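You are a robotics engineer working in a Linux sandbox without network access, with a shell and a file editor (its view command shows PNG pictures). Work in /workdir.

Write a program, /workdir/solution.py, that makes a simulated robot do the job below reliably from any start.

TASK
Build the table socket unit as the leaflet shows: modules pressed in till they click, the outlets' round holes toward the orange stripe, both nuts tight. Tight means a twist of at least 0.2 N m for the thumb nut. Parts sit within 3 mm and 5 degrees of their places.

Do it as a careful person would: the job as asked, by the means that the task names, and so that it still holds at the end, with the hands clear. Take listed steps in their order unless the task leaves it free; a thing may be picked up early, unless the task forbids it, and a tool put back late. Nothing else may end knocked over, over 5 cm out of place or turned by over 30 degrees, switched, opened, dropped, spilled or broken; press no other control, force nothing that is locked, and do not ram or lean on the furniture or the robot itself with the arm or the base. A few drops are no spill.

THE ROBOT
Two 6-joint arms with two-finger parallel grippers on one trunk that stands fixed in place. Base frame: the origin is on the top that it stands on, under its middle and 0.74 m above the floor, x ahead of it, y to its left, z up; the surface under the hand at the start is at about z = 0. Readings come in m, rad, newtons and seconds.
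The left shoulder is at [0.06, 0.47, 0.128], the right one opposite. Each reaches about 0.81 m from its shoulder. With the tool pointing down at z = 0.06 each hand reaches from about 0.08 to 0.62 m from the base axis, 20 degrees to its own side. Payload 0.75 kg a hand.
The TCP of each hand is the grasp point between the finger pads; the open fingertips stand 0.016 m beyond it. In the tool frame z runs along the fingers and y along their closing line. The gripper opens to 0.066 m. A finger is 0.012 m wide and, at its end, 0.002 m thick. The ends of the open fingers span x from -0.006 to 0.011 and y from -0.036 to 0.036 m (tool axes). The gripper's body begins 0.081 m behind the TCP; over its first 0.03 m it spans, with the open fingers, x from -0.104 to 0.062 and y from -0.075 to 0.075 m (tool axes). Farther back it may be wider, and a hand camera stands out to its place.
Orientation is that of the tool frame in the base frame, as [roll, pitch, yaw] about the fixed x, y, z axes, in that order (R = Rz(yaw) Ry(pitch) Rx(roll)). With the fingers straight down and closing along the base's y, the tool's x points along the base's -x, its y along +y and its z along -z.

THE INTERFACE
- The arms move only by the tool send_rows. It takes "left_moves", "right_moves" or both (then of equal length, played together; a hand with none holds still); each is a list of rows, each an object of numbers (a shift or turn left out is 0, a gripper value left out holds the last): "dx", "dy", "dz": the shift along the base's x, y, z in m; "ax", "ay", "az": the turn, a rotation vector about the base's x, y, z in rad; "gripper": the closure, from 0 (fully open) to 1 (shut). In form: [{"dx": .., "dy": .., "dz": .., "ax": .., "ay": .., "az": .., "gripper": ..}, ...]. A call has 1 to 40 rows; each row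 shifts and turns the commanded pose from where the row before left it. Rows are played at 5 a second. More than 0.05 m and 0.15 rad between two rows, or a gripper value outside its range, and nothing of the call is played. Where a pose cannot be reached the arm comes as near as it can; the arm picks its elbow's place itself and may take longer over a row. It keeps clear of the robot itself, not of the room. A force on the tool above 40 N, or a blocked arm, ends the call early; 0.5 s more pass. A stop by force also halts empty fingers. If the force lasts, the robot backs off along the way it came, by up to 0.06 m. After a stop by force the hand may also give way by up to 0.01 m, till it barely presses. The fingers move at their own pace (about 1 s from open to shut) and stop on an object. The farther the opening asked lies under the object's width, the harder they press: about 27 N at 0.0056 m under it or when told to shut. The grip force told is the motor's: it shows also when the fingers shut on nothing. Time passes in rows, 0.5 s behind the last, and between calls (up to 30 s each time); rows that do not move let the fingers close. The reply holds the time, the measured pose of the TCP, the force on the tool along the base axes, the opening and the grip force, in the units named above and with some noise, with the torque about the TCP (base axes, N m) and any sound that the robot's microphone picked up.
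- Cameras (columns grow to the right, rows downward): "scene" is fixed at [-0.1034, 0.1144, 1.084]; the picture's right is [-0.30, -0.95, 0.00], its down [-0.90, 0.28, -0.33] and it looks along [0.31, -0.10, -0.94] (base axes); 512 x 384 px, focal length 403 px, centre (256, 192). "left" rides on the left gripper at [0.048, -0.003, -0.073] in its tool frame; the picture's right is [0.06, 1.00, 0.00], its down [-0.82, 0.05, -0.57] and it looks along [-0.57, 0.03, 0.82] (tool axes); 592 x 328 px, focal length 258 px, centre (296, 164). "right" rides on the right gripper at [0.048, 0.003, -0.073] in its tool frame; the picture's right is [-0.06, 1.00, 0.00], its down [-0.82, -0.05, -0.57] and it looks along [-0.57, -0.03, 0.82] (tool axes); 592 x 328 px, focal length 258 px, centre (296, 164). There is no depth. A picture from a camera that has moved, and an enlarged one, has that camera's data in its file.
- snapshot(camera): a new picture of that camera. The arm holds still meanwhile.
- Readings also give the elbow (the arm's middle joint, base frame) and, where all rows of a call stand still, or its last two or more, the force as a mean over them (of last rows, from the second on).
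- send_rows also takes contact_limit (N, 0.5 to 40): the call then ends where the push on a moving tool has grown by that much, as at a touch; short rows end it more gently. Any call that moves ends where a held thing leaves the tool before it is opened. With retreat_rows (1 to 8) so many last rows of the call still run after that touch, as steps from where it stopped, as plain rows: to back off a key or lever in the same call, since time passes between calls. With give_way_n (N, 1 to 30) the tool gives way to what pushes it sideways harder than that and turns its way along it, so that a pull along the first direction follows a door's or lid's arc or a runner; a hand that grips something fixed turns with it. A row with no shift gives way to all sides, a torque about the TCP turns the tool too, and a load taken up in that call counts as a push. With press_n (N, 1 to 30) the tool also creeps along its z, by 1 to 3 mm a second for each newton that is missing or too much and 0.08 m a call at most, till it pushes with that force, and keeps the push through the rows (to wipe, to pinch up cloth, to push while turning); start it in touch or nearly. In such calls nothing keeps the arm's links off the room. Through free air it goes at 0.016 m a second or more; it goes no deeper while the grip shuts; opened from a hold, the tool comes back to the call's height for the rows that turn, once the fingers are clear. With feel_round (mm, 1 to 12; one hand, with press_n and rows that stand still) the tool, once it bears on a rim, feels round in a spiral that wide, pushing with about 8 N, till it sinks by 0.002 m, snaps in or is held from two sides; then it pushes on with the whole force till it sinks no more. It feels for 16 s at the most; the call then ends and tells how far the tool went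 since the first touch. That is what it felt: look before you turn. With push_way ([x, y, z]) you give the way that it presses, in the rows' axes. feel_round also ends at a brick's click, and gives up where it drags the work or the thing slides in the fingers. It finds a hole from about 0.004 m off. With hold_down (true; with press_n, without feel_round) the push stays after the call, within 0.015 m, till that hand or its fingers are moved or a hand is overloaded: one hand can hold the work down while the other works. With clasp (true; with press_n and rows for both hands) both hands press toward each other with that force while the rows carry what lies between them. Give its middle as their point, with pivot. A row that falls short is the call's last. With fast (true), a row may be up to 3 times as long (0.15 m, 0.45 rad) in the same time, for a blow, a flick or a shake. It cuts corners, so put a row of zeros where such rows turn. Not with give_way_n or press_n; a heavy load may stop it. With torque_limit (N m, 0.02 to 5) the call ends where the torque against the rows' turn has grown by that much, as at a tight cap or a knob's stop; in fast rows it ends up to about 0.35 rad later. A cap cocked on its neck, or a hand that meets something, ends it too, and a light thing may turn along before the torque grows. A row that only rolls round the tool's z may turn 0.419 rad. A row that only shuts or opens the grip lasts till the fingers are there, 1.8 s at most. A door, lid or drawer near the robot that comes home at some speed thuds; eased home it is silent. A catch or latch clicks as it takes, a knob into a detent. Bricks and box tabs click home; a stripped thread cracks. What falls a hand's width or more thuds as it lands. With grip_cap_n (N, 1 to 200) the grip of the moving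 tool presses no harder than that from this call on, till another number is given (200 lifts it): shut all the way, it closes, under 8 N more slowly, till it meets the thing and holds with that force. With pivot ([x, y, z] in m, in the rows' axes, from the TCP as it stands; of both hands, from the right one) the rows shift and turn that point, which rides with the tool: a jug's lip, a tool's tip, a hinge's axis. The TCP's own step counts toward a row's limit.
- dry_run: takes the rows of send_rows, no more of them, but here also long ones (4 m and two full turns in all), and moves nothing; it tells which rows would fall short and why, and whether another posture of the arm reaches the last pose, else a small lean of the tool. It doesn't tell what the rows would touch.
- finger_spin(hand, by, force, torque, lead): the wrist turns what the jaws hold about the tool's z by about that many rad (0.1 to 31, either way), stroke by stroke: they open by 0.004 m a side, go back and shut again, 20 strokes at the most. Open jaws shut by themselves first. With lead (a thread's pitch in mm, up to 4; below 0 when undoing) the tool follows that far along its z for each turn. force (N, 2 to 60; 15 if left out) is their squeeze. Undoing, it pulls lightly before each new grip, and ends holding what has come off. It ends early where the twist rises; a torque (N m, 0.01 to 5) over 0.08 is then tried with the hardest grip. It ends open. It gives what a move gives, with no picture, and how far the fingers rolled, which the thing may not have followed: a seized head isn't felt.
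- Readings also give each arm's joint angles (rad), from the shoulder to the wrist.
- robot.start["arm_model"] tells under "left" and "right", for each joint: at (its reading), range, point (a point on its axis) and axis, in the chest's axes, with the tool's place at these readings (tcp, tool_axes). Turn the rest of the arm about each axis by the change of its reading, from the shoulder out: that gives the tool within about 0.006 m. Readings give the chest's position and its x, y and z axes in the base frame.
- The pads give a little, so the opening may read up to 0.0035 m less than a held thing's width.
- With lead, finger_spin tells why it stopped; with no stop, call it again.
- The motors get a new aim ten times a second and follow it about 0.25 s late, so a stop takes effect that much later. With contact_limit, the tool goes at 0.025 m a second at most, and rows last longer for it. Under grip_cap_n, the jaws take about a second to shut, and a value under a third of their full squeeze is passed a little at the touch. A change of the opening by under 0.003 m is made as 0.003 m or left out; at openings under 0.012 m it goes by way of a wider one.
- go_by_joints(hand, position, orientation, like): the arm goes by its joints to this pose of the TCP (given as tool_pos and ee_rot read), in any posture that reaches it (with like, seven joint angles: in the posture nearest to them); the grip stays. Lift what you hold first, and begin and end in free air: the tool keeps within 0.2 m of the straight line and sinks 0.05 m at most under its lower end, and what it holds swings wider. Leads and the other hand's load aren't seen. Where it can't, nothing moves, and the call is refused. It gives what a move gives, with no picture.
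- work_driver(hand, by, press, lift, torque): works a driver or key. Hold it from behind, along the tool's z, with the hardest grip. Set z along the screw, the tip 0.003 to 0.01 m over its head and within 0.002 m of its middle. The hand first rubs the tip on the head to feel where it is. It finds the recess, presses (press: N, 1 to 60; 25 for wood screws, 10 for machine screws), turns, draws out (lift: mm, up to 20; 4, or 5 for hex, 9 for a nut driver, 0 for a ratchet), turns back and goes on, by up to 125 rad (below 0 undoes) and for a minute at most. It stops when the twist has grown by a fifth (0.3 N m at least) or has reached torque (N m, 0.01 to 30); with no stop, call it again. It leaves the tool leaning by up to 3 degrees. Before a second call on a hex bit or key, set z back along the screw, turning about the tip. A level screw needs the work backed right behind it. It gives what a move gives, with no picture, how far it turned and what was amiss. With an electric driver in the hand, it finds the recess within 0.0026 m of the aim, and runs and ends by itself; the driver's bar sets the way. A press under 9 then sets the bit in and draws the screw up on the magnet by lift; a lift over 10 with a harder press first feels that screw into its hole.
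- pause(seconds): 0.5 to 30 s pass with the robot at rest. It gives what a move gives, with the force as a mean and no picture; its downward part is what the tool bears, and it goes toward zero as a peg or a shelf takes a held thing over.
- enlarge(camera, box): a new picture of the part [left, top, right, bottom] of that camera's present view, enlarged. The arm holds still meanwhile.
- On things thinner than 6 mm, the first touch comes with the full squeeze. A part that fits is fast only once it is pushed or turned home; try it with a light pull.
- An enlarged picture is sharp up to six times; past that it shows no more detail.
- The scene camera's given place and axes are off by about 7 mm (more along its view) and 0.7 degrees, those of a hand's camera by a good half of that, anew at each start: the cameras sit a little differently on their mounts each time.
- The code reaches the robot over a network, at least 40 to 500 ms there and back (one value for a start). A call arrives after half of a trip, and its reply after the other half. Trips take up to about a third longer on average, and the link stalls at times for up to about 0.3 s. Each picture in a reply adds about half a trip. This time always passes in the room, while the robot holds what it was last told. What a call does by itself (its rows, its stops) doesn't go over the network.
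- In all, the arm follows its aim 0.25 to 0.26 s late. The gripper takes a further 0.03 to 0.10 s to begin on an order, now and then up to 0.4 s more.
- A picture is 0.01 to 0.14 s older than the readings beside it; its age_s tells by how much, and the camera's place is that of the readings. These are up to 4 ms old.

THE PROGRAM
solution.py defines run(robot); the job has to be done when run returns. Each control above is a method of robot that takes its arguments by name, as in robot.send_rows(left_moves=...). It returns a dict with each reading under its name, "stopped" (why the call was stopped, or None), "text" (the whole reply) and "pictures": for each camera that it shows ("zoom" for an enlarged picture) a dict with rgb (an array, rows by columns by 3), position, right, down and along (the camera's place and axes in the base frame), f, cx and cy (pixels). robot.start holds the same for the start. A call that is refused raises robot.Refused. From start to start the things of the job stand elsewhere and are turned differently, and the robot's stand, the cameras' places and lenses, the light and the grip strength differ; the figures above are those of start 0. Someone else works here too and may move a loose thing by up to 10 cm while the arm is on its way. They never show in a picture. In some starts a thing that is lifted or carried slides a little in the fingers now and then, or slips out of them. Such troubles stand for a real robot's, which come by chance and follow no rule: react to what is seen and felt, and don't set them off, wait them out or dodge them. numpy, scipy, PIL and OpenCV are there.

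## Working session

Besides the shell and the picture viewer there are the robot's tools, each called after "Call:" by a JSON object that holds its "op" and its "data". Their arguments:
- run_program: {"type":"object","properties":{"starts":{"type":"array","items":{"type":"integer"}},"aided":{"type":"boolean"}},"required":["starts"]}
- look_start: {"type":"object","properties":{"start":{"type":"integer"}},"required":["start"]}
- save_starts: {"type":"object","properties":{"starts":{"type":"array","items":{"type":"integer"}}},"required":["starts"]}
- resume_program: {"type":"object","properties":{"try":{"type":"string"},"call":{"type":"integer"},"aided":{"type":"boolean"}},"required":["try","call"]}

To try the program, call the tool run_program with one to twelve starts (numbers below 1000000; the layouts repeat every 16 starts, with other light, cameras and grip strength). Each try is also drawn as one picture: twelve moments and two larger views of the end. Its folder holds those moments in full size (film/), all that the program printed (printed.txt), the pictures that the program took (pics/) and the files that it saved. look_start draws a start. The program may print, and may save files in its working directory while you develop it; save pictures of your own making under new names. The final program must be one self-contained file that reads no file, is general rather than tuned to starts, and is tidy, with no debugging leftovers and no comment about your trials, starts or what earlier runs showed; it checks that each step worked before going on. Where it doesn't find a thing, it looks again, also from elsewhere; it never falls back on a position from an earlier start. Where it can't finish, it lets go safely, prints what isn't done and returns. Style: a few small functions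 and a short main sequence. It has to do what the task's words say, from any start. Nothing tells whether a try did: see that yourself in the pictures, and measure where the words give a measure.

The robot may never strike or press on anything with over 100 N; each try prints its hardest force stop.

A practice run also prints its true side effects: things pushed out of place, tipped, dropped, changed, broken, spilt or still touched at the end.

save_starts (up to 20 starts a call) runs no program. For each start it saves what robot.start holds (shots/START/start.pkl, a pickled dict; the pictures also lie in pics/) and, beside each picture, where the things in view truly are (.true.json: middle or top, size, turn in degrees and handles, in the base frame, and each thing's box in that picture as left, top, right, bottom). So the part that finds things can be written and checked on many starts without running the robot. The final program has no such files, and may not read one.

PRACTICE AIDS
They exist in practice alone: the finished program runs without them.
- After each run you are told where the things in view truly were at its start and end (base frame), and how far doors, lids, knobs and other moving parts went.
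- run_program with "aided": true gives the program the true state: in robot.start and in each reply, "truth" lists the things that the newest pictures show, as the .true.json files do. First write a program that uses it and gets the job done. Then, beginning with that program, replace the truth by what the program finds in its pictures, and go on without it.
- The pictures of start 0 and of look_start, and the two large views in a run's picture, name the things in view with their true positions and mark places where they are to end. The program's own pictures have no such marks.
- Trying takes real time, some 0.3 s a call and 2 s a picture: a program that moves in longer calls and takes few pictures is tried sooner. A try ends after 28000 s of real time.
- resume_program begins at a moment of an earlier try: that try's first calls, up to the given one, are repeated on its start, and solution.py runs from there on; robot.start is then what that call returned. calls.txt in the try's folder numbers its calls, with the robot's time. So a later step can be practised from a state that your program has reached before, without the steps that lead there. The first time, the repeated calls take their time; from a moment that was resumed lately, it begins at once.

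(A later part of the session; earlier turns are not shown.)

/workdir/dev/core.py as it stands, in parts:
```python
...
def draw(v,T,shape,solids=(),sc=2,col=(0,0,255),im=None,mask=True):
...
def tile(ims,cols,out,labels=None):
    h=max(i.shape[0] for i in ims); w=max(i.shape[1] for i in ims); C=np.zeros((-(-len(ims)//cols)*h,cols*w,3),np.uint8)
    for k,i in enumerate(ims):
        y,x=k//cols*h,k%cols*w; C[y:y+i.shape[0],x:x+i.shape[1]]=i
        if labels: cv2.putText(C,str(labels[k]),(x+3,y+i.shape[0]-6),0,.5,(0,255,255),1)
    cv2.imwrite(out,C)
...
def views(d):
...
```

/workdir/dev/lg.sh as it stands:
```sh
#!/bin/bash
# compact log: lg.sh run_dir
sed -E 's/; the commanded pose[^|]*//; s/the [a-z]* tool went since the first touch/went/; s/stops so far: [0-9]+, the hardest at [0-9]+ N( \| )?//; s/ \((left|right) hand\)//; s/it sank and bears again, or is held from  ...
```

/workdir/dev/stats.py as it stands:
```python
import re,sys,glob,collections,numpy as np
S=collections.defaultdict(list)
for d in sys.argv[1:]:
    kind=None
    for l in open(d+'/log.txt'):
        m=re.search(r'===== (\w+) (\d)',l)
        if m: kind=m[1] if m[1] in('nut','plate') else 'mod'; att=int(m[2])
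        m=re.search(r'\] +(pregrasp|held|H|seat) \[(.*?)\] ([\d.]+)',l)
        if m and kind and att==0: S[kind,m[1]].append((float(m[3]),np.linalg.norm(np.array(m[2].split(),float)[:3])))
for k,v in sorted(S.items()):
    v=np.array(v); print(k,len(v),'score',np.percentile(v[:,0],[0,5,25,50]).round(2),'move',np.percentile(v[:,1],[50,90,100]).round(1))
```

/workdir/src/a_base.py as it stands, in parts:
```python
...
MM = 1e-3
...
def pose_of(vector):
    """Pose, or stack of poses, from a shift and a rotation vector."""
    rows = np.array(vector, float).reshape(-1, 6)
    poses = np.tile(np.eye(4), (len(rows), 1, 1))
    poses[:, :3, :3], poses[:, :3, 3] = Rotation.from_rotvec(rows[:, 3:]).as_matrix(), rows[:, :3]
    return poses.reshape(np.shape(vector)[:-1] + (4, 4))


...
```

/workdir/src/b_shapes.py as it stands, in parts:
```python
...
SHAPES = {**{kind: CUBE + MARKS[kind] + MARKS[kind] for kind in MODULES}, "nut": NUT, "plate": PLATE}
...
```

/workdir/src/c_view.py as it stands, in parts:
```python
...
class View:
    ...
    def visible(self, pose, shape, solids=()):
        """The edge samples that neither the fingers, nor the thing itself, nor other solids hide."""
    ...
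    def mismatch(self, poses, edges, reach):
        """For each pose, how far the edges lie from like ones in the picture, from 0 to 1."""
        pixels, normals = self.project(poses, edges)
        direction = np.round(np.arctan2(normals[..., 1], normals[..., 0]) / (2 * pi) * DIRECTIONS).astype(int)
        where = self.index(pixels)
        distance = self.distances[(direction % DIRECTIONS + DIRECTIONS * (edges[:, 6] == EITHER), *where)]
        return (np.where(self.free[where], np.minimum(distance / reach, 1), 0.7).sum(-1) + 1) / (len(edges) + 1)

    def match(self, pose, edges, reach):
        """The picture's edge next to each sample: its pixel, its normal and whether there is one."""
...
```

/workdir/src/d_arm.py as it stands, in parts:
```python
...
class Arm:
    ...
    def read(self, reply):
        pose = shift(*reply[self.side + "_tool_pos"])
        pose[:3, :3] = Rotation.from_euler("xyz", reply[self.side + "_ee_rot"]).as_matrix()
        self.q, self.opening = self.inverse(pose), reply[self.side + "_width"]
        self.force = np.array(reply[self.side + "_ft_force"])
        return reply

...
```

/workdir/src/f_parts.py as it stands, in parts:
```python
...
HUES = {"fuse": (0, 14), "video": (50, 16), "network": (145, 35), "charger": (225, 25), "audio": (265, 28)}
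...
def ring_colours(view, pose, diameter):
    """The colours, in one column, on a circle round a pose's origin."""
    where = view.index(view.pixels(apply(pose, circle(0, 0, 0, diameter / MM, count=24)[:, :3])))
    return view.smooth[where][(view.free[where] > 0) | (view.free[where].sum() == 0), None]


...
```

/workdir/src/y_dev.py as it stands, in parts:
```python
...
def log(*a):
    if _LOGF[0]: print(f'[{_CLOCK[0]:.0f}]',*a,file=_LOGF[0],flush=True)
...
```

Call:
{"op": "run_program", "data": {"starts": [18,19,20,22,23,25,26,27,28,29,30,31], "aided": true}}

```text
start 18: the program ran to its end; ended at 1375 s after 468 calls; force stops 0; side effects: none; picture: runs/028_start18/film.png
truly, at the start (base frame, m): socket housing middle [0.26, 0.02, 0.038], turned -89.0 degrees; face plate middle [0.421, 0.024, 0.03], turned -89.0 degrees; fuse module middle [0.202, -0.345, 0.027], turned 174.0 degrees; outlet module middle [0.233, 0.23, 0.027], turned -5.0 degrees; outlet module middle [0.365, -0.161, 0.027], turned 153.0 degrees; outlet module middle [0.469, 0.297, 0.027], turned 126.0 degrees; charger module middle [0.177, -0.193, 0.023], turned 97.0 degrees; video module middle [0.206, 0.345, 0.027], turned -124.0 degrees; network module middle [0.351, 0.236, 0.027], turned 110.0 degrees; audio module middle [0.342, -0.344, 0.027], turned 102.0 degrees; thumb nut middle [0.4, 0.38, 0.018], turned 42.0 degrees; thumb nut middle [0.457, -0.275, 0.018], turned -3.0 degrees; socket kit board middle [0.338, 0.022, 0.009], turned -89.0 degrees; socket unit leaflet middle [0.623, 0.0, 0.133], turned -90.0 degrees
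truly, at the end (base frame, m): socket housing middle [0.258, 0.015, 0.038], turned -89.0 degrees; face plate middle [0.257, 0.015, 0.062], turned 91.0 degrees; fuse module middle [0.231, 0.093, 0.041], turned 1.0 degrees; outlet module middle [0.231, 0.041, 0.041], turned -89.0 degrees; outlet module middle [0.232, -0.011, 0.041], turned -89.0 degrees; outlet module middle [0.233, -0.063, 0.041], turned -90.0 degrees; charger module middle [0.283, 0.094, 0.041], turned -89.0 degrees; video module middle [0.283, 0.042, 0.041], turned 91.0 degrees; network module middle [0.284, -0.01, 0.041], turned -89.0 degrees; audio module middle [0.285, -0.062, 0.041], turned -179.0 degrees; thumb nut middle [0.256, 0.137, 0.066], turned 48.0 degrees; thumb nut middle [0.259, -0.107, 0.066], turned -103.0 degrees
The socket unit is built.

start 19: the program ran to its end; ended at 1552 s after 515 calls; force stops 0; side effects: none; picture: runs/028_start19/film.png
truly, at the start (base frame, m): socket housing middle [0.191, 0.014, 0.036], turned -83.0 degrees; face plate middle [0.423, 0.022, 0.03], turned -90.0 degrees; fuse module middle [0.309, -0.338, 0.027], turned -14.0 degrees; outlet module middle [0.438, 0.316, 0.027], turned 74.0 degrees; outlet module middle [0.41, -0.173, 0.027], turned 178.0 degrees; outlet module middle [0.32, 0.383, 0.027], turned 136.0 degrees; charger module middle [0.174, -0.24, 0.023], turned -94.0 degrees; video module middle [0.249, 0.302, 0.027], turned -90.0 degrees; network module middle [0.31, 0.224, 0.027], turned -77.0 degrees; audio module middle [0.319, -0.25, 0.027], turned 131.0 degrees; thumb nut middle [0.499, 0.286, 0.014], turned 26.0 degrees; thumb nut middle [0.442, -0.23, 0.018], turned 2.0 degrees; socket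 kit board middle [0.34, 0.022, 0.009], turned -90.0 degrees; socket unit leaflet middle [0.615, 0.029, 0.133], turned -89.0 degrees
truly, at the end (base frame, m): socket housing middle [0.182, 0.001, 0.035], turned -85.0 degrees; face plate middle [0.179, 0.001, 0.059], turned 95.0 degrees; fuse module middle [0.149, 0.077, 0.035], turned -86.0 degrees; outlet module middle [0.162, -0.079, 0.036], turned -85.0 degrees; outlet module middle [0.154, 0.025, 0.035], turned -85.0 degrees; outlet module middle [0.158, -0.027, 0.036], turned -85.0 degrees; charger module middle [0.201, 0.081, 0.04], turned 94.0 degrees; video module middle [0.205, 0.029, 0.041], turned 94.0 degrees; network module middle [0.209, -0.022, 0.041], turned 95.0 degrees; audio module middle [0.214, -0.074, 0.042], turned 95.0 degrees; thumb nut middle [0.169, 0.123, 0.062], turned -9.0 degrees; thumb nut middle [0.189, -0.12, 0.064], turned -95.0 degrees
The socket unit is built.

start 20: the program ran to its end; ended at 1528 s after 513 calls; force stops 0; side effects: none; picture: runs/028_start20/film.png
truly, at the start (base frame, m): socket housing middle [0.22, 0.022, 0.038], turned -77.0 degrees; face plate middle [0.423, 0.022, 0.03], turned -90.0 degrees; fuse module middle [0.181, -0.257, 0.025], turned 31.0 degrees; outlet module middle [0.237, 0.406, 0.024], turned -81.0 degrees; outlet module middle [0.45, -0.162, 0.027], turned -20.0 degrees; outlet module middle [0.333, 0.385, 0.027], turned 0.0 degrees; charger module middle [0.194, -0.331, 0.027], turned -130.0 degrees; video module middle [0.196, 0.329, 0.027], turned 22.0 degrees; network module middle [0.408, 0.22, 0.027], turned -171.0 degrees; audio module middle [0.271, -0.365, 0.023], turned -96.0 degrees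; thumb nut middle [0.445, 0.333, 0.018], turned 89.0 degrees; thumb nut middle [0.428, -0.329, 0.018], turned 150.0 degrees; socket kit board middle [0.34, 0.022, 0.009], turned -90.0 degrees; socket unit leaflet middle [0.607, -0.032, 0.133], turned -91.0 degrees
truly, at the end (base frame, m): socket housing middle [0.22, 0.02, 0.038], turned -77.0 degrees; face plate middle [0.22, 0.021, 0.062], turned 103.0 degrees; fuse module middle [0.178, 0.091, 0.041], turned -78.0 degrees; outlet module middle [0.212, -0.061, 0.041], turned -77.0 degrees; outlet module middle [0.189, 0.04, 0.041], turned -78.0 degrees; outlet module middle [0.2, -0.011, 0.041], turned -78.0 degrees; charger module middle [0.229, 0.102, 0.041], turned 103.0 degrees; video module middle [0.24, 0.051, 0.041], turned -77.0 degrees; network module middle [0.251, 0.001, 0.041], turned 102.0 degrees; audio module middle [0.263, -0.05, 0.041], turned 103.0 degrees; thumb nut middle [0.194, 0.139, 0.066], turned 150.0 degrees; thumb nut middle [0.247, -0.099, 0.066], turned 17.0 degrees
outlet: the outlet is not in the hand as it should be
The socket unit is built.

start 22: the program ran to its end; ended at 1311 s after 478 calls; force stops 0; side effects: none; picture: runs/028_start22/film.png
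truly, at the start (base frame, m): socket housing middle [0.196, -0.057, 0.036], turned -97.0 degrees; face plate middle [0.425, -0.091, 0.03], turned -90.0 degrees; fuse module middle [0.273, -0.376, 0.027], turned -162.0 degrees; outlet module middle [0.323, 0.22, 0.027], turned 10.0 degrees; outlet module middle [0.351, -0.275, 0.027], turned -131.0 degrees; outlet module middle [0.416, 0.207, 0.027], turned 162.0 degrees; charger module middle [0.35, -0.416, 0.027], turned 169.0 degrees; video module middle [0.198, 0.227, 0.027], turned 161.0 degrees; network module middle [0.328, 0.119, 0.027], turned -104.0 degrees; audio module middle [0.273, -0.457, 0.027], turned 75.0 degrees; thumb nut middle [0.394, 0.266, 0.018], turned -93.0 degrees; thumb nut middle [0.254, -0.278, 0.018], turned 178.0 degrees
truly, at the end (base frame, m): socket housing middle [0.184, -0.057, 0.035], turned -94.0 degrees; face plate middle [0.18, -0.058, 0.059], turned 86.0 degrees; fuse module middle [0.163, 0.023, 0.036], turned -94.0 degrees; outlet module middle [0.159, -0.029, 0.036], turned -94.0 degrees; outlet module middle [0.156, -0.081, 0.035], turned -94.0 degrees; outlet module middle [0.152, -0.133, 0.035], turned -94.0 degrees; charger module middle [0.215, 0.019, 0.042], turned -94.0 degrees; video module middle [0.211, -0.033, 0.041], turned -94.0 degrees; network module middle [0.207, -0.085, 0.041], turned 86.0 degrees; audio module middle [0.204, -0.137, 0.04], turned 86.0 degrees; thumb nut middle [0.189, 0.065, 0.064], turned -22.0 degrees; thumb nut middle [0.172, -0.179, 0.062], turned -22.0 degrees; socket kit board middle [0.342, -0.091, 0.009], turned -90.0 degrees
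The socket unit is built.

start 23: the program ran to its end; ended at 1387 s after 484 calls; force stops 0; side effects: none; picture: runs/028_start23/film.png
truly, at the start (base frame, m): socket housing middle [0.191, 0.018, 0.036], turned -77.0 degrees; face plate middle [0.423, 0.022, 0.03], turned -90.0 degrees; fuse module middle [0.204, -0.342, 0.027], turned 48.0 degrees; outlet module middle [0.21, 0.302, 0.027], turned 159.0 degrees; outlet module middle [0.392, -0.192, 0.027], turned 92.0 degrees; outlet module middle [0.298, 0.345, 0.027], turned -10.0 degrees; charger module middle [0.298, -0.268, 0.027], turned -30.0 degrees; video module middle [0.375, 0.406, 0.024], turned -142.0 degrees; network module middle [0.365, 0.228, 0.027], turned 12.0 degrees; audio module middle [0.469, -0.237, 0.027], turned 88.0 degrees; thumb nut middle [0.468, 0.242, 0.018], turned 180.0 degrees; thumb nut middle [0.202, -0.228, 0.018], turned -144.0 degrees; socket kit board middle [0.34, 0.022, 0.009], turned -90.0 degrees; socket unit leaflet middle [0.611, 0.065, 0.133], turned -89.0 degrees
truly, at the end (base frame, m): socket housing middle [0.186, 0.015, 0.036], turned -80.0 degrees; face plate middle [0.183, 0.014, 0.06], turned 100.0 degrees; fuse module middle [0.146, 0.087, 0.035], turned -80.0 degrees; outlet module middle [0.155, 0.036, 0.036], turned -80.0 degrees; outlet module middle [0.165, -0.016, 0.037], turned -80.0 degrees; outlet module middle [0.174, -0.067, 0.038], turned -80.0 degrees; charger module middle [0.197, 0.096, 0.04], turned 100.0 degrees; video module middle [0.206, 0.045, 0.041], turned 100.0 degrees; network module middle [0.215, -0.006, 0.042], turned -80.0 degrees; audio module middle [0.225, -0.057, 0.043], turned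 10.0 degrees; thumb nut middle [0.161, 0.135, 0.062], turned -94.0 degrees; thumb nut middle [0.205, -0.105, 0.066], turned 117.0 degrees
The socket unit is built.

start 25: the program ran to its end; ended at 1547 s after 557 calls; force stops 0; side effects: none; picture: runs/028_start25/film.png
truly, at the start (base frame, m): socket housing middle [0.262, -0.078, 0.038], turned -90.0 degrees; face plate middle [0.423, -0.078, 0.03], turned -90.0 degrees; fuse module middle [0.181, -0.373, 0.025], turned 128.0 degrees; outlet module middle [0.233, 0.181, 0.027], turned 131.0 degrees; outlet module middle [0.325, -0.288, 0.027], turned -98.0 degrees; charger module middle [0.317, -0.408, 0.027], turned -50.0 degrees; network module middle [0.354, 0.125, 0.027], turned -25.0 degrees; audio module middle [0.391, -0.443, 0.027], turned 20.0 degrees; thumb nut middle [0.294, 0.1, 0.018], turned 3.0 degrees; thumb nut middle [0.5, -0.332, 0.014], turned -170.0 degrees; socket kit board middle [0.34, -0.078, 0.009], turned -90.0 degrees
truly, at the end (base frame, m): socket housing middle [0.259, -0.077, 0.038], turned -89.0 degrees; face plate middle [0.259, -0.078, 0.062], turned -90.0 degrees; fuse module middle [0.232, 0.0, 0.041], turned -90.0 degrees; outlet module middle [0.233, -0.052, 0.041], turned -89.0 degrees; outlet module middle [0.233, -0.104, 0.041], turned -89.0 degrees; outlet module middle [0.234, -0.156, 0.041], turned -89.0 degrees; charger module middle [0.284, 0.001, 0.041], turned -89.0 degrees; video module middle [0.285, -0.051, 0.041], turned 91.0 degrees; network module middle [0.285, -0.103, 0.041], turned 91.0 degrees; audio module middle [0.286, -0.155, 0.041], turned 91.0 degrees; thumb nut middle [0.258, 0.045, 0.066], turned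 61.0 degrees; thumb nut middle [0.261, -0.199, 0.066], turned -164.0 degrees; socket kit board middle [0.34, -0.078, 0.009], turned -90.0 degrees
outlet: the outlet is not in the hand as it should be
outlet: the housing is not to be seen
The socket unit is built.

start 26: the program ran to its end; ended at 1390 s after 485 calls; force stops 0; side effects: none; picture: runs/028_start26/film.png
truly, at the start (base frame, m): socket housing middle [0.252, 0.005, 0.038], turned -92.0 degrees; face plate middle [0.413, 0.001, 0.03], turned -92.0 degrees; fuse module middle [0.286, -0.342, 0.027], turned 72.0 degrees; outlet module middle [0.277, 0.211, 0.027], turned -87.0 degrees; outlet module middle [0.336, -0.181, 0.027], turned 68.0 degrees; outlet module middle [0.224, 0.383, 0.026], turned -64.0 degrees; charger module middle [0.212, -0.204, 0.027], turned -116.0 degrees; video module middle [0.177, 0.279, 0.025], turned -55.0 degrees; network module middle [0.466, 0.188, 0.027], turned -10.0 degrees; audio module middle [0.442, -0.221, 0.027], turned -114.0 degrees; thumb nut middle [0.31, 0.363, 0.018], turned 100.0 degrees; thumb nut middle [0.387, -0.349, 0.018], turned 97.0 degrees; socket kit board middle [0.33, 0.003, 0.009], turned -92.0 degrees; socket unit leaflet middle [0.615, 0.022, 0.133], turned -90.0 degrees
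truly, at the end (base frame, m): socket housing middle [0.252, 0.006, 0.038], turned -92.0 degrees; face plate middle [0.253, 0.005, 0.062], turned 88.0 degrees; fuse module middle [0.229, 0.084, 0.041], turned -92.0 degrees; outlet module middle [0.227, 0.032, 0.041], turned -92.0 degrees; outlet module middle [0.226, -0.02, 0.041], turned -92.0 degrees; outlet module middle [0.224, -0.072, 0.041], turned -92.0 degrees; charger module middle [0.281, 0.083, 0.041], turned 88.0 degrees; video module middle [0.279, 0.031, 0.041], turned -92.0 degrees; network module middle [0.278, -0.021, 0.041], turned 88.0 degrees; audio module middle [0.276, -0.073, 0.041], turned 88.0 degrees; thumb nut middle [0.256, 0.128, 0.066], turned 164.0 degrees; thumb nut middle [0.249, -0.116, 0.066], turned -74.0 degrees
The socket unit is built.

start 27: the program ran to its end; ended at 1282 s after 463 calls; force stops 0; side effects: none; picture: runs/028_start27/film.png
truly, at the start (base frame, m): socket housing middle [0.262, -0.028, 0.038], turned -90.0 degrees; face plate middle [0.423, -0.028, 0.03], turned -90.0 degrees; fuse module middle [0.232, -0.354, 0.027], turned 34.0 degrees; outlet module middle [0.179, 0.338, 0.025], turned -139.0 degrees; outlet module middle [0.315, -0.222, 0.027], turned 44.0 degrees; outlet module middle [0.365, 0.354, 0.024], turned -5.0 degrees; charger module middle [0.242, -0.266, 0.027], turned -16.0 degrees; video module middle [0.437, 0.293, 0.027], turned -138.0 degrees; network module middle [0.403, 0.156, 0.027], turned -10.0 degrees; audio module middle [0.348, -0.299, 0.027], turned -133.0 degrees; thumb nut middle [0.428, -0.331, 0.018], turned -75.0 degrees; socket kit board middle [0.34, -0.028, 0.009], turned -90.0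 degrees; socket unit leaflet middle [0.612, -0.002, 0.133], turned -88.0 degrees
truly, at the end (base frame, m): socket housing middle [0.259, -0.029, 0.038], turned -91.0 degrees; face plate middle [0.259, -0.03, 0.062], turned 89.0 degrees; fuse module middle [0.234, 0.049, 0.041], turned -91.0 degrees; outlet module middle [0.233, -0.055, 0.041], turned -91.0 degrees; outlet module middle [0.234, -0.003, 0.041], turned -91.0 degrees; outlet module middle [0.232, -0.107, 0.041], turned -90.0 degrees; charger module middle [0.286, 0.048, 0.041], turned -91.0 degrees; video module middle [0.286, -0.004, 0.041], turned 89.0 degrees; network module middle [0.285, -0.056, 0.041], turned -91.0 degrees; audio module middle [0.284, -0.107, 0.041], turned -91.0 degrees; thumb nut middle [0.261, 0.093, 0.066], turned -133.0 degrees; thumb nut middle [0.257, -0.151, 0.066], turned -23.0 degrees
The socket unit is built.

start 28: the program ran to its end; ended at 1983 s after 509 calls; force stops 0; side effects: none; picture: runs/028_start28/film.png
truly, at the start (base frame, m): socket housing middle [0.259, -0.074, 0.038], turned -89.0 degrees; face plate middle [0.42, -0.07, 0.03], turned -89.0 degrees; fuse module middle [0.474, -0.383, 0.027], turned 87.0 degrees; outlet module middle [0.457, 0.239, 0.027], turned 76.0 degrees; outlet module middle [0.358, -0.26, 0.027], turned -125.0 degrees; outlet module middle [0.181, 0.306, 0.025], turned -63.0 degrees; charger module middle [0.242, -0.285, 0.027], turned 6.0 degrees; video module middle [0.21, 0.118, 0.027], turned -5.0 degrees; network module middle [0.317, 0.137, 0.027], turned -103.0 degrees; audio module middle [0.393, -0.431, 0.027], turned 125.0 degrees; thumb nut middle [0.406, 0.16, 0.018],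 turned -89.0 degrees; thumb nut middle [0.388, -0.366, 0.018], turned 128.0 degrees; socket kit board middle [0.337, -0.072, 0.009], turned -89.0 degrees
truly, at the end (base frame, m): socket housing middle [0.259, -0.074, 0.038], turned -89.0 degrees; face plate middle [0.42, -0.07, 0.03], turned -89.0 degrees; fuse module middle [0.474, -0.383, 0.027], turned 87.0 degrees; outlet module middle [0.457, 0.239, 0.027], turned 76.0 degrees; outlet module middle [0.357, -0.259, 0.027], turned -125.0 degrees; outlet module middle [0.181, 0.306, 0.025], turned -64.0 degrees; charger module middle [0.283, 0.004, 0.041], turned 91.0 degrees; video module middle [0.284, -0.048, 0.041], turned -89.0 degrees; network module middle [0.286, -0.1, 0.041], turned 92.0 degrees; audio module middle [0.356, -0.244, 0.063], turned 160.0 degrees; thumb nut middle [0.406, 0.16, 0.018], turned -89.0 degrees; thumb nut middle [0.388, -0.366, 0.018], turned 128.0 degrees
charger: stopped in row 4 (right hand): the held thing left the tool; the commanded pose is now the measured one
audio: stopped in row 9 (right hand): the held thing left the tool; the commanded pose is now the measured one
audio: no loose audio is to be seen
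audio: no loose audio is to be seen
audio: no loose audio is to be seen
audio: no loose audio is to be seen
audio: no loose audio is to be seen
audio: no loose audio is to be seen
audio: no loose audio is to be seen
audio: no loose audio is to be seen
audio: no loose audio is to be seen
Stopped: the audio could not be built in. Not built in: audio, fuse, outlet, outlet, outlet, plate, nut, nut.

start 29: the program ran to its end; ended at 1418 s after 499 calls; force stops 0; side effects: none; picture: runs/028_start29/film.png
truly, at the start (base frame, m): socket housing middle [0.19, 0.097, 0.036], turned -77.0 degrees; face plate middle [0.423, 0.022, 0.03], turned -90.0 degrees; fuse module middle [0.239, -0.329, 0.027], turned 163.0 degrees; outlet module middle [0.418, 0.34, 0.027], turned 3.0 degrees; outlet module middle [0.335, -0.18, 0.027], turned -132.0 degrees; outlet module middle [0.32, 0.404, 0.024], turned 119.0 degrees; charger module middle [0.178, -0.203, 0.025], turned -134.0 degrees; video module middle [0.217, 0.289, 0.027], turned -2.0 degrees; network module middle [0.325, 0.232, 0.027], turned -104.0 degrees; audio module middle [0.481, -0.251, 0.027], turned -117.0 degrees; thumb nut middle [0.248, 0.384, 0.018], turned 75.0 degrees; thumb nut middle [0.414, -0.26, 0.018], turned 68.0 degrees; socket kit board middle [0.34, 0.022, 0.009], turned -90.0 degrees; socket unit leaflet middle [0.617, 0.031, 0.133], turned -90.0 degrees
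truly, at the end (base frame, m): socket housing middle [0.184, 0.098, 0.036], turned -79.0 degrees; face plate middle [0.181, 0.098, 0.06], turned 100.0 degrees; fuse module middle [0.143, 0.169, 0.035], turned -169.0 degrees; outlet module middle [0.172, 0.016, 0.038], turned -79.0 degrees; outlet module middle [0.163, 0.067, 0.037], turned -79.0 degrees; outlet module middle [0.153, 0.118, 0.036], turned -79.0 degrees; charger module middle [0.194, 0.179, 0.04], turned 101.0 degrees; video module middle [0.204, 0.128, 0.041], turned -79.0 degrees; network module middle [0.214, 0.077, 0.042], turned 101.0 degrees; audio module middle [0.223, 0.026, 0.043], turned -169.0 degrees; thumb nut middle [0.158, 0.217, 0.062], turned 118.0 degrees; thumb nut middle [0.203, -0.022, 0.065], turned -60.0 degrees
fuse: the fuse has to be taken anew
The socket unit is built.

start 30: the program ran to its end; ended at 1287 s after 462 calls; force stops 0; side effects: none; picture: runs/028_start30/film.png
truly, at the start (base frame, m): socket housing middle [0.229, 0.037, 0.038], turned 105.0 degrees; face plate middle [0.42, 0.021, 0.03], turned -90.0 degrees; fuse module middle [0.209, -0.321, 0.027], turned 111.0 degrees; outlet module middle [0.237, 0.232, 0.027], turned -6.0 degrees; outlet module middle [0.321, -0.188, 0.027], turned -98.0 degrees; outlet module middle [0.438, 0.276, 0.027], turned -45.0 degrees; charger module middle [0.287, -0.274, 0.027], turned 106.0 degrees; video module middle [0.441, 0.362, 0.027], turned 113.0 degrees; network module middle [0.344, 0.231, 0.027], turned 174.0 degrees; audio module middle [0.477, -0.284, 0.027], turned -54.0 degrees; thumb nut middle [0.385, -0.342, 0.018], turned 106.0 degrees; socket kit board middle [0.337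, 0.022, 0.009], turned -90.0 degrees; socket unit leaflet middle [0.615, 0.022, 0.133], turned -90.0 degrees
truly, at the end (base frame, m): socket housing middle [0.227, 0.034, 0.038], turned 104.0 degrees; face plate middle [0.227, 0.033, 0.062], turned 104.0 degrees; fuse module middle [0.272, -0.035, 0.041], turned -165.0 degrees; outlet module middle [0.259, 0.015, 0.041], turned 104.0 degrees; outlet module middle [0.246, 0.065, 0.041], turned 104.0 degrees; outlet module middle [0.233, 0.116, 0.041], turned 104.0 degrees; charger module middle [0.221, -0.048, 0.041], turned -76.0 degrees; video module middle [0.208, 0.002, 0.041], turned -75.0 degrees; network module middle [0.195, 0.052, 0.041], turned -76.0 degrees; audio module middle [0.182, 0.103, 0.041], turned -76.0 degrees; thumb nut middle [0.197, 0.152, 0.066], turned 90.0 degrees; thumb nut middle [0.257, -0.085, 0.066], turned -85.0 degrees
The socket unit is built.

start 31: the program ran to its end; ended at 1512 s after 502 calls; force stops 0; side effects: none; picture: runs/028_start31/film.png
truly, at the start (base frame, m): socket housing middle [0.197, 0.04, 0.036], turned -130.0 degrees; face plate middle [0.417, 0.032, 0.03], turned -90.0 degrees; fuse module middle [0.199, -0.313, 0.027], turned 160.0 degrees; outlet module middle [0.369, 0.329, 0.027], turned 1.0 degrees; outlet module middle [0.421, -0.176, 0.027], turned 79.0 degrees; charger module middle [0.198, -0.185, 0.027], turned 26.0 degrees; video module middle [0.318, 0.41, 0.025], turned -174.0 degrees; network module middle [0.407, 0.219, 0.027], turned 180.0 degrees; audio module middle [0.394, -0.329, 0.027], turned -177.0 degrees; thumb nut middle [0.446, 0.338, 0.018], turned 24.0 degrees; thumb nut middle [0.447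, -0.268, 0.018], turned -72.0 degrees; socket kit board middle [0.334, 0.031, 0.009], turned -90.0 degrees; socket unit leaflet middle [0.606, -0.019, 0.133], turned -91.0 degrees
truly, at the end (base frame, m): socket housing middle [0.19, 0.032, 0.036], turned -129.0 degrees; face plate middle [0.189, 0.032, 0.06], turned -129.0 degrees; fuse module middle [0.219, 0.109, 0.041], turned -39.0 degrees; outlet module middle [0.121, -0.013, 0.036], turned -129.0 degrees; outlet module middle [0.154, 0.028, 0.038], turned -129.0 degrees; outlet module middle [0.186, 0.068, 0.039], turned -128.0 degrees; charger module middle [0.259, 0.077, 0.043], turned -129.0 degrees; video module middle [0.227, 0.036, 0.041], turned 51.0 degrees; network module middle [0.194, -0.005, 0.04], turned 52.0 degrees; audio module middle [0.162, -0.045, 0.038], turned -129.0 degrees; thumb nut middle [0.265, 0.127, 0.068], turned 35.0 degrees; thumb nut middle [0.113, -0.064, 0.06], turned 160.0 degrees
The socket unit is built.
```

```bash
cd /workdir
bash dev/lg.sh runs/028_start28 | sed -n '/===== audio 0/,/===== audio 2/p' | cut -c1-150 | grep -v "part [^a]" | head -40; echo; bash dev/lg.sh runs/028_start20 | grep -B12 -A12 "TROUBLE" | cut -c1-150
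```

```text
[460] ===== audio 0
[467] part audio [ 396.92 -430. 42.95 0.19 -0.55 -145.13] 0.86 True True 0.9
[467] plan audio 0.01
[467] right [ 3. 0. -3. -0. -0. -180.] 0.014 True [ 396.92 -430. 42.95 0.19 -0.55 -145.13]
[472] pregrasp [-0.23 0.11 -0.3 -0.03 0.3 0.23] 0.9
[480] held [ 0.05 0.15 -4.44 -0.5 -0.08 -0.02] 0.88 0.0439
[483] # 187 send_rows row 9: the held thing left the tool
[483] TROUBLE row 9: the held thing left the tool
[483] ===== audio 1
[490] H [-0.03 0.31 -0.24 -0.21 -0.05 0.06] 0.89
[490] seat [ 0.65 -0.07 -6.55 0.59 -0.67 0.07] 0.47
[498] stripe 157.10829 0 0.86 [262.98 -73.79 44.91 -0.4 -0.11 -88.54]
[504] part audio [ 361.32 -243.31 76.66 0.67 0.32 -109.26] 0.87 False False 0.86
[511] part audio [ 362.3 -246.26 74.3 -0.63 0.32 -110.28] 0.92 True False 0.88
[530] stripe 169.90865 21.608559 0.8 [262.96 -74.19 45.17 -0.44 -0.06 -88.48]
[541] plate [424.06 -69.47 21.12 -0.04 0.17 91.59] 0.91
[549] part audio [ 364.19 -250.03 70.09 -1.78 -0.06 -111.12] 0.84 False False 0.3
[559] part audio [ 364.08 -246.76 72.32 1.51 -0.26 -108.41] 0.88 False False 0.8
[568] part audio [ 360.86 -243.64 75.63 0.36 0.08 -109.49] 0.9 True False 0.86
[585] part audio [ 358.56 -242.76 46.48 -146.21 -104.18 -1.25] 0.7 True False 0.3
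[603] part audio [ 361.13 -238.41 71.87 -0.79 0.86 -109.47] 0.78 False False 0.3
[657] part audio [ 358.45 -268.37 33.8 93.04 48.01 -94.57] 0.61 True True 0.3
[669] TROUBLE no loose audio is to be seen
[669] ===== audio 2

[583] at [-0.4 -1.07 8.53 1. -0.63 -0.27]
[591] H [ 0.04 0.79 -0.61 -1.29 0.65 -0.06] 0.83
[591] seat [ 0.72 0.75 8.12 -0.63 0.5 -0.33] 0.9
[600] # 221 send_rows heard: snap
[604] H [-0.13 -0.14 -0.17 0.04 0.04 0.13] 0.87
[604] seat [ 0.45 -0.15 -1.09 1.63 0.31 -0.05] 0.89
[604] ===== outlet 0
[616] part outlet [ 447.01 -159.43 40.6 -0.15 0.01 -20.23] 0.89 True True 0.84
[616] plan outlet 0.01
[616] right [ -0. 3. -3. -0. 0. -90.] 0.014 True [ 447.01 -159.43 40.6 -0.15 0.01 -20.23]
[621] pregrasp [ 0.02 -0.17 0.25 0.4 0.3 0.36] 0.92
[629] held [ 0.12 9.55 1.68 3.81 -0.03 0.33] 0.15 0.0
[629] TROUBLE the outlet is not in the hand as it should be
[629] ===== outlet 1
[644] H [-0.66 0.34 0.58 0.32 -0.15 -0.02] 0.85
[644] seat [ 0.03 -1.63 -0.42 0.9 -0.82 -0.15] 0.31
[654] part outlet [ 425.48 -117.38 74.3 -70.79 -100.8 41.48] 0.76 False False 0.3
[661] stripe 123.80891 0 0.88 [215.45 23.26 44.42 -0.07 0.28 -76.81]
[668] part outlet [ 381.6 -106.64 55.15 -179.54 -0.75 3.07] 0.74 False False 0.3
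[668] part outlet [ 435.3 -103.13 55.25 -65.36 -69.17 -66.88] 0.5 False False 0.3
[668] part outlet [ 433.54 -115.07 78.37 127.32 126.7 -0.28] 0.67 False False 0.3
[668] part outlet [ 433.9 -70.01 50.45 -179.81 -0.74 0.16] 0.72 False False 0.3
[668] part outlet [ 380.35 -187.57 28.87 10.36 90.02 -9.74] 0.7 True True 0.47
[668] part outlet [ 508.97 -260.79 11.21 174.46 -0.31 33.1 ] 0.61 True True 0.3
[668] part outlet [ 474.28 -205.5 50.68 -0.21 -0.37 -0.99] 0.31 False True 0.36
```

```bash
cd /workdir && bash dev/lg.sh runs/028_start25 | grep -B10 -A24 -m1 "TROUBLE" | cut -c1-150; echo;  bash dev/lg.sh runs/028_start29 | grep -B9 -A14 -m1 "TROUBLE" | cut -c1-150; python dev/stats.py runs/028*
```

```text
[610] pregrasp [ 1.12 -0.83 0.61 0.08 -0.77 0.2 ] 0.93
[617] held [-0.55 -0.04 0.5 0.08 -0.35 0.06] 0.77 0.0437
[623] held [-0.42 0.1 -0.09 -0.22 -0.61 -0.06] 0.78 0.0437
[623] H [ 0.68 0.43 -0.28 0.05 -0.92 0.37] 0.74
[623] at [-0.36 -3.53 52.37 0.22 2.18 -1.01]
[625] held [ 0.13 -0.01 0.24 -0.21 0.77 -0.28] 0.75 0.0437
[625] H [-0.23 0.25 1.03 -0.12 0.68 -0.38] 0.75
[625] at [-0.79 2.96 27.29 -0.33 0.81 0.53]
[636] # 292 send_rows went: [0.0001, -0.0003, -0.0016] | row 2: SANK
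[636] held [-2.2 0.07 -2.31 0.23 -7.84 0.29] 0.47 0.0437
[636] TROUBLE the outlet is not in the hand as it should be
[636] ===== outlet 1
[637] rest 0.37
[637] set down [231.24 160.44 50.73 0. 158. 0. ] [232.79 160.49 48.09 -0.36 6.82 -0.27]
[661] H [-0.01 -0.51 -0.72 0.12 0.14 0.01] 0.88
[661] seat [ 1.88 -1.36 0.61 -0.38 0.63 0. ] 0.27
[671] part outlet [229.95 161.16 44.59 0.1 -0.05 0.24] 0.87 True True 0.81
[671] plan outlet 0.42
[671] right [ -0. -1.34 -3.32 -17.26 -17.26 -88.79] 0.014 True [229.95 161.16 44.59 0.1 -0.05 0.24]
[682] pregrasp [ 1.59 0.9 0.41 0.24 -0.04 0.23] 0.86
[689] held [ 0.02 -0.63 0.54 0.47 -0.08 0. ] 0.81 0.0437
[691] # 319 send_rows right hand out of reach, approached as far as the arm can: row 2 (row 2: the arm is stretched; short by 0.012 m and 0.052 rad)
[691] held [ 0.01 0.11 -0.09 -0.05 0.29 0.03] 0.81 0.0437
[691] H [ 0. -0. 0. 0. 0. -0.] 0.0
[746] TROUBLE the housing is not to be seen
[746] ===== outlet 2
[754] rest 0.15
[754] set down [ 231.15 -320.42 48.72 -144.37 83.35 28.06] [ 230.77 -319.7 45.85 0.36 0.31 30.03]
[775] H [-0.19 -0.13 0.26 0.02 0.01 0.02] 0.89
[775] seat [ 0.29 1.18 -0.93 -0.69 1.8 -0.19] 0.27
[779] part outlet [ 230.75 -319.17 44. 0.6 0.5 30.11] 0.93 True True 0.81
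[779] plan outlet 0.21
[779] right [ 0. -5.74 -1.85 -11.77 11.77 89.44] 0.014 True [ 230.75 -319.17 44. 0.6 0.5 30.11]
[786] pregrasp [-0.01 0.17 -0.19 0.36 -1.58 0.12] 0.92
[793] held [ 0.08 -0.49 0.92 0.52 0.59 0.15] 0.86 0.044

[470] ===== fuse 0
[477] part fuse [ 241.31 -326. 42.21 -2.33 1.68 -106.82] 0.93 True True 0.85
[477] plan fuse 0.46
[477] right [ 6.9 0. -1.08 34.35 0. -176.69] 0.014 True [ 241.31 -326. 42.21 -2.33 1.68 -106.82]
[482] pregrasp [ 1.15 -0.79 -0.46 2.44 0.56 -0.11] 0.91
[488] held [-0.49 -0.04 -1.18 -0.37 -0.29 -0.19] 0.9 0.0437
[496] held [ 0.61 0.07 -6.06 -0.05 -5.47 -0.06] 0.9 0.0437
[496] H [ 0.22 -0.32 -0.79 -0.2 0.04 0.07] 0.71
[496] at [ 1.11 -0.98 42.07 0.93 -3.29 0.43]
[496] TROUBLE the fuse has to be taken anew
[496] ===== fuse 1
[498] rest 0.33
[498] set down [ 237.41 -155.89 51.49 -0. -165. -0. ] [ 231.42 -155.87 42.38 -1.96 -0.69 179.78]
[520] H [-0.04 0.73 0.26 -0.2 -0.14 -0.07] 0.88
[520] seat [-3.58 -0.67 7.19 0.93 0.61 -0.08] 0.35
[528] part fuse [ 231.49 -155.09 41.87 0.12 0.74 -179.67] 0.91 True True 0.81
[528] plan fuse 0.28
[528] left [ -0. -1.34 -3.32 -17.26 -17.26 -88.79] 0.014 True [ 231.49 -155.09 41.87 0.12 0.74 -179.67]
[538] pregrasp [ 1.02 0.52 -0.17 0.62 -0.55 -0.05] 0.93
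[545] held [-0.06 -0.91 1.05 -0.16 0. -0.04] 0.88 0.0437
[552] held [ 0.01 -0.33 0.2 -0.1 0.19 0.06] 0.9 0.0437
[552] H [-0.82 0.08 -0.24 1.36 0.19 -0.05] 0.75
[552] at [ 0.74 3.71 78.31 0.78 1.92 0.08]
[555] held [ 0.01 -0.02 0.01 -0.03 0.01 0.06] 0.9 0.0437
('mod', 'H') 444 score [0.58 0.72 0.78 0.82] move [0.4 1.3 5.4]
('mod', 'held') 364 score [0.15 0.78 0.84 0.88] move [0.2 1.5 9.7]
('mod', 'pregrasp') 93 score [0.8  0.85 0.89 0.91] move [0.7 1.6 5.3]
('mod', 'seat') 174 score [0.76 0.87 0.9  0.91] move [2.5 8.2 9.9]
('nut', 'H') 156 score [0.65 0.73 0.76 0.79] move [0.6 2.  9.3]
('nut', 'held') 90 score [0.63 0.66 0.71 0.73] move [0.4 2.1 3.8]
('nut', 'pregrasp') 24 score [0.66 0.71 0.73 0.75] move [0.7 1.1 2.2]
('nut', 'seat') 90 score [0.64 0.68 0.71 0.73] move [1.2 4.4 5.8]
('plate', 'H') 67 score [0.6  0.62 0.72 0.75] move [0.4 0.8 1.6]
('plate', 'held') 67 score [0.57 0.6  0.63 0.67] move [0.4 2.  6.3]
('plate', 'pregrasp') 11 score [0.84 0.84 0.85 0.89] move [0.9 1.5 2. ]
('plate', 'seat') 11 score [0.69 0.72 0.76 0.79] move [0.7 1.1 1.2]
```

```bash
cd /workdir && bash dev/lg.sh runs/028_start20 | sed -n '/===== outlet 1/,/heard/p' | grep -v "False" | cut -c1-150 | head -30; python - <<'E'
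exec(open('/workdir/dev/core.py').read())
import re
def at(d,times):
    cl={}
    for l in open(d+'/replies.txt'):
        if l.startswith('##'): n=int(l.split()[1])
        if l.startswith('clock'): cl[n]=float(l.split()[1])
    V=views(d); return [V[min(V,key=lambda k:abs(cl.get(k-1,0)-t))] for t in times]
vs=at('runs/028_start20',[621,629])+at('runs/028_start25',[698,706,715])+at('runs/028_start28',[504])
tile([draw(v,None,None,sc=1,mask=False) for v in vs],2,'/tmp/a.png',[v.s['n'] for v in vs])
open('/workdir/dev/core.py','a').write('''
def at(d,times):
    cl={}
    for l in open(d+'/replies.txt'):
        if l.startswith('##'): n=int(l.split()[1])
        if l.startswith('clock'): cl[n]=float(l.split()[1])
    V=views(d); return [V[min(V,key=lambda k:abs(cl.get(k-1,0)-t))] for t in times]
''')
E
```

```text
[629] ===== outlet 1
[644] H [-0.66 0.34 0.58 0.32 -0.15 -0.02] 0.85
[644] seat [ 0.03 -1.63 -0.42 0.9 -0.82 -0.15] 0.31
[661] stripe 123.80891 0 0.88 [215.45 23.26 44.42 -0.07 0.28 -76.81]
[668] part outlet [ 380.35 -187.57 28.87 10.36 90.02 -9.74] 0.7 True True 0.47
[668] part outlet [ 508.97 -260.79 11.21 174.46 -0.31 33.1 ] 0.61 True True 0.3
[684] part outlet [ 357.65 -180.67 41.7 -0.18 -0.08 -13.7 ] 0.88 True True 0.82
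[684] plan outlet 0.05
[684] right [ -0. 3. -3. -0. 0. -90.] 0.014 True [ 357.65 -180.67 41.7 -0.18 -0.08 -13.7 ]
[689] pregrasp [-0.1 0.29 -0.14 0.22 0.34 0.2 ] 0.87
[698] held [0.07 0.68 0.04 0.26 0.24 0.07] 0.88 0.0439
[703] held [-0.01 -0.11 0.25 -0.03 0.14 0.09] 0.91 0.0439
[703] H [ 0.74 -0.31 0.04 0.04 -0.15 0.04] 0.75
[703] at [-0.01 -0.99 55.88 0.29 -2.29 0.24]
[706] held [-0. -0.01 0.01 0.01 -0.05 0.02] 0.89 0.0439
[706] H [-0.22 0.36 -0.15 0.02 -0.18 -0.03] 0.73
[706] at [ 0.5 1.46 37.65 0.05 0.36 -0.06]
[713] # 269 send_rows went: [-0.0008, 0.0, -0.0061] | row 2: SANK
[713] held [-0. -0.04 0. -0.3 -0.04 -0.01] 0.91 0.0439
[713] H [-0.62 -1.4 0.18 1.3 -0.97 -0.02] 0.71
[713] at [ 0.6 0.6 8.41 -1.46 1.26 0.09]
[722] H [ 0.5 1.31 -0.24 -1.56 0.81 -0.02] 0.73
[722] seat [ 0.48 0.21 8.82 -1.67 1.14 0.13] 0.92
[730] # 278 send_rows heard: snap
```

View /tmp/a.png

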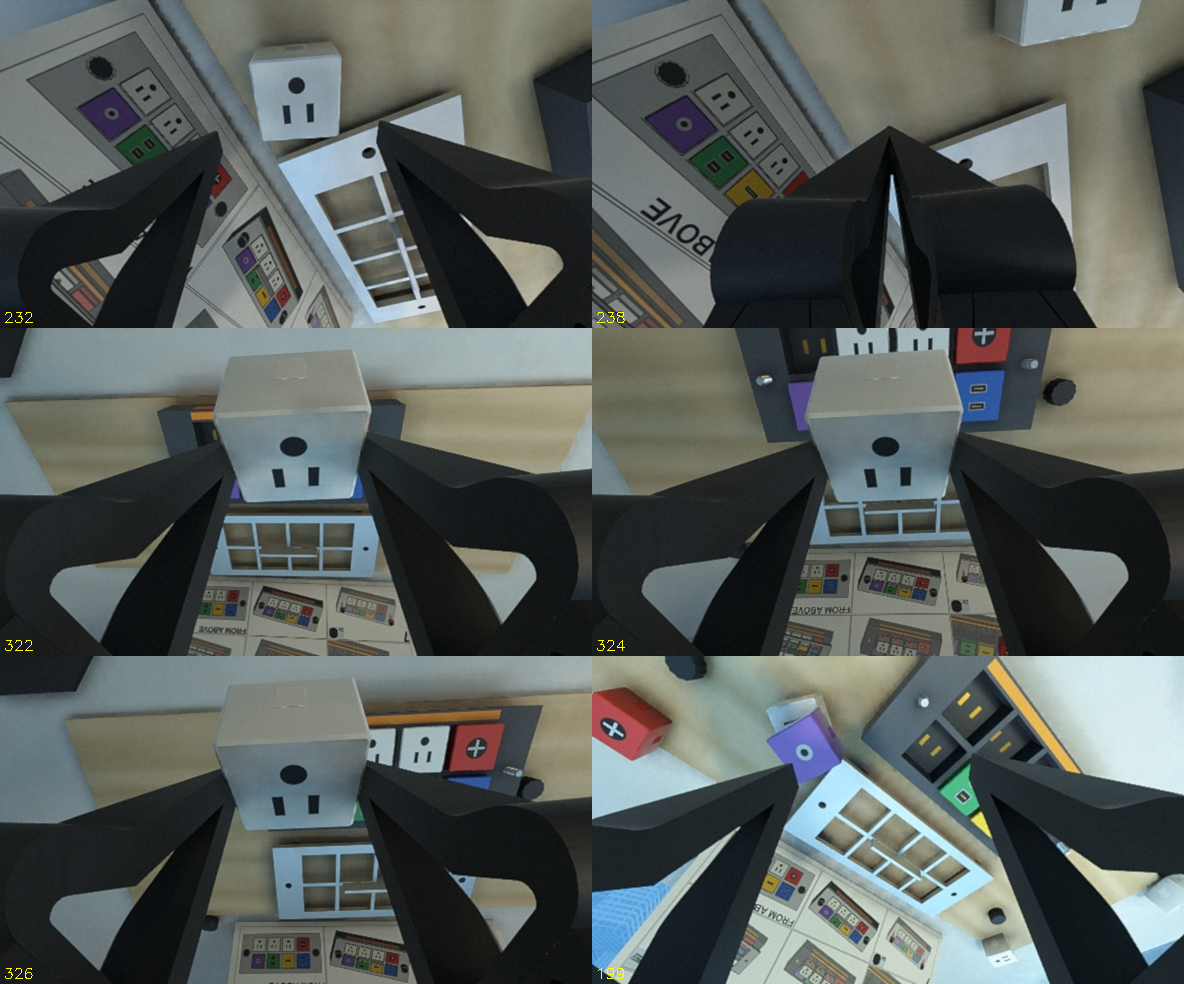

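```bash
cd /workdir && python - <<'E'
exec(open('/workdir/dev/core.py').read())
import re,collections
# hue/saturation of true coloured parts in the survey + close views
R=collections.defaultdict(list)
for d in sorted(glob.glob('runs/028*')):
    cl={}
    for l in open(d+'/replies.txt'):
        if l.startswith('##'): n=int(l.split()[1])
        if l.startswith('clock'): cl[n]=float(l.split()[1])
    V=views(d)
    for l in open(d+'/log.txt'):
        m=re.match(r'\[(\d+)\] +part (\w+) \[(.*?)\] ([\d.]+) (\w+) (\w+) ([\d.]+)',l)
        if m and m[2] in HUES and float(m[4])>.8 and float(m[7])>.7:
            v=V[min(V,key=lambda k:abs(cl.get(k-1,0)-int(m[1])))]; x=np.array(m[3].split(),float); T=pose_of(np.r_[x[:3]*MM,radians(x[3:])])
            if v.mismatch(T,v.visible(T,SHAPES[m[2]]),3)>.4: continue
            c=cv2.cvtColor(ring_colours(v,T,.0315),cv2.COLOR_RGB2HSV)[:,0]; c[:,0]=(c[:,0]-HUES[m[2]][0]+180)%360-180
            R[m[2]].append([*np.median(c,0),m[5]=='True'])
for k,v in R.items():
    v=np.array(v); print(k,len(v),'rejected',(v[:,3]==0).sum(),'hue',np.percentile(v[:,0],[0,5,50,95,100]).round(),'sat',np.percentile(v[:,1],[0,2,10,50]),'val',v[:,2].min().round())
E
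```

```text
audio 80 rejected 7 hue [-30. -30. -18. -15. -13.] sat [0.39 0.44 0.44 0.48] val 112.0
charger 45 rejected 0 hue [-9. -8. -6. -4. -3.] sat [0.57 0.57 0.66 0.72] val 120.0
fuse 74 rejected 0 hue [-12.  -8.  -2.   2.   3.] sat [0.42 0.44 0.5  0.57] val 108.0
network 57 rejected 1 hue [ 1.  2.  9. 17. 20.] sat [0.46 0.5  0.53 0.56] val 97.0
video 51 rejected 0 hue [-4. -3.  3. 12. 14.] sat [0.48 0.52 0.57 0.63] val 146.0
```

```bash
cd /workdir && grep -h "out of reach\|short by" runs/02[358]*/log.txt | cut -c1-220 | head; grep -h "#" runs/028*/log.txt | sed -E 's/^\[[0-9]+\] +# [0-9]+ //; s/[-0-9.]+/N/g' | cut -c1-200 | sort | uniq -c | sort -rn | head -20; for d in runs/028*; do echo $d $(grep -h twist\ \\[ $d/log.txt | sed -E 's/.*twist//; s/ +/ /g'); done
```

```text
[935]   # 398 send_rows right hand out of reach, approached as far as the arm can: row 2 (row 2: joint 5 at its end (1 is at the shoulder); short by 0.012 m and 0.017 rad)
[1064]   # 396 send_rows left hand out of reach, approached as far as the arm can: row 1 (row 1: joint 5 at its end (1 is at the shoulder); short by 0.016 m and 0.0 rad)
[1075]   # 400 send_rows left hand out of reach, approached as far as the arm can: row 1 (row 1: joint 5 at its end (1 is at the shoulder); short by 0.005 m and 0.017 rad)
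[1046]   # 408 send_rows left hand out of reach, approached as far as the arm can: row 1 (row 1: the arm can't take that pose from this posture; short by 0.0 m and 0.052 rad)
[691]   # 319 send_rows right hand out of reach, approached as far as the arm can: row 2 (row 2: the arm is stretched; short by 0.012 m and 0.052 rad)
[1270]   # 457 send_rows right hand out of reach, approached as far as the arm can: row 1 (row 1: the arm can't take that pose from this posture; short by 0.0 m and 0.052 rad)
     91 send_rows heard: snap
     46 send_rows the left tool went since the first touch: [N, N, N] | stopped in row N (left hand): it sank and bears again, or is held from two sides; the commanded pose is now the measured one
     46 finger_spin fingers rolled: N | strokes: N
     45 send_rows the right tool went since the first touch: [N, N, N] | stopped in row N (right hand): it sank and bears again, or is held from two sides; the commanded pose is now the measured one
     17 finger_spin fingers rolled: N | strokes: N | stopped: the twist at the wrist rose to the torque asked for
     13 send_rows the right tool went since the first touch: [N, N, N]
     13 send_rows stopped in row N (right hand): the force on the tool changed by as much as was asked; the commanded pose now lies on the row's line, as far along as the tool got
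     12 send_rows the left tool went since the first touch: [N, N, N]
     12 send_rows stopped in row N (left hand): the force on the tool changed by as much as was asked; the commanded pose now lies on the row's line, as far along as the tool got
      3 finger_spin fingers rolled: N | strokes: N | stopped: it turns too hard, or the strokes slip, at about N N m
      2 send_rows stopped in row N (right hand): the held thing left the tool; the commanded pose is now the measured one
      2 finger_spin fingers rolled: N | strokes: N | stopped: the grip shut on nothing
      1 send_rows right hand out of reach, approached as far as the arm can: row N (row N: the arm is stretched; short by N m and N rad)
      1 send_rows right hand out of reach, approached as far as the arm can: row N (row N: the arm can't take that pose from this posture; short by N m and N rad)
runs/028_start18 [0. 0.03 0.02 0.03 0.07] [0. 0.17 0.24 0.41 0.41] [0. 0.03 0.05 0.03 0.02] [0. 0.15 0.26 0.38 0.38]
runs/028_start19 [0. 0.06 0.01 0.01 0.04] [0. 0.17 0.31 0.32] [0. 0.05 0.02 0.05 0.07] [0. 0.18 0.3 0.37]
runs/028_start20 [ 0. 0.02 0.04 0.04 -0.01] [0. 0.14 0.25 0.34 0.35] [ 0. -0.01 0.03 0.02 0.02] [0. 0.12 0.22 0.21 0.15 0.15 0.1 0.13 0.21 0.23 0.29 0.28 0.34 0.41]
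runs/028_start22 [ 0. 0.01 -0.01 0.05 -0.02] [0. 0.11 0.21 0.23 0.31 0.31] [ 0. 0. 0.03 0.05 -0. ] [0. 0.09 0.2 0.28 0.28 0.31 0.32]
runs/028_start23 [0. 0.01 0.04 0.01 0.06] [0. 0.12 0.26 0.38 0.42] [0. 0.02 0.03 0.04 0.02] [0. 0.12 0.24 0.39 0.46]
runs/028_start25 [0. 0.07 0.06 0.03 0.01] [0. 0.19 0.29 0.22 0.21 0.24 0.22 0.19 0.17 0.17 0.08 0.17 0.17 0.22 0.33 0.29] [0. 0.05 0.01 0.01 0.08] [0. 0.17 0.28 0.38 0.36]
runs/028_start26 [0. 0.07 0.02 0.03 0.04] [0. 0.13 0.28 0.35 0.41] [ 0. 0.04 0.02 0.05 -0.01] [0. 0.13 0.26 0.28 0.34 0.36]
runs/028_start27 [0. 0.09 0.05 0.05 0.02] [0. 0.17 0.29 0.33 0.35] [0. 0.06 0.05 0.03 0.01] [0. 0.04 0.09 0.11 0.13 0.16 0.18 0.26 0.28 0.3 0.31]
runs/028_start28
runs/028_start29 [ 0. 0.03 0.02 0.04 -0.02] [0. 0.14 0.21 0.33 0.33] [ 0. -0.03 0.02 0.05 0.04] [0. 0.13 0.32 0.28 0.32 0.39]
runs/028_start30 [ 0. 0.03 0.04 -0. 0.02] [0. 0.1 0.25 0.32 0.36] [0. 0.05 0.07 0.05 0.04] [0. 0.17 0.22 0.35 0.41]
runs/028_start31 [0. 0.03 0.01 0.06 0.05] [0. 0.2 0.25 0.28 0.31 0.34] [0. 0.02 0.02 0.09 0.04] [0. 0.12 0.26 0.31 0.31]
```

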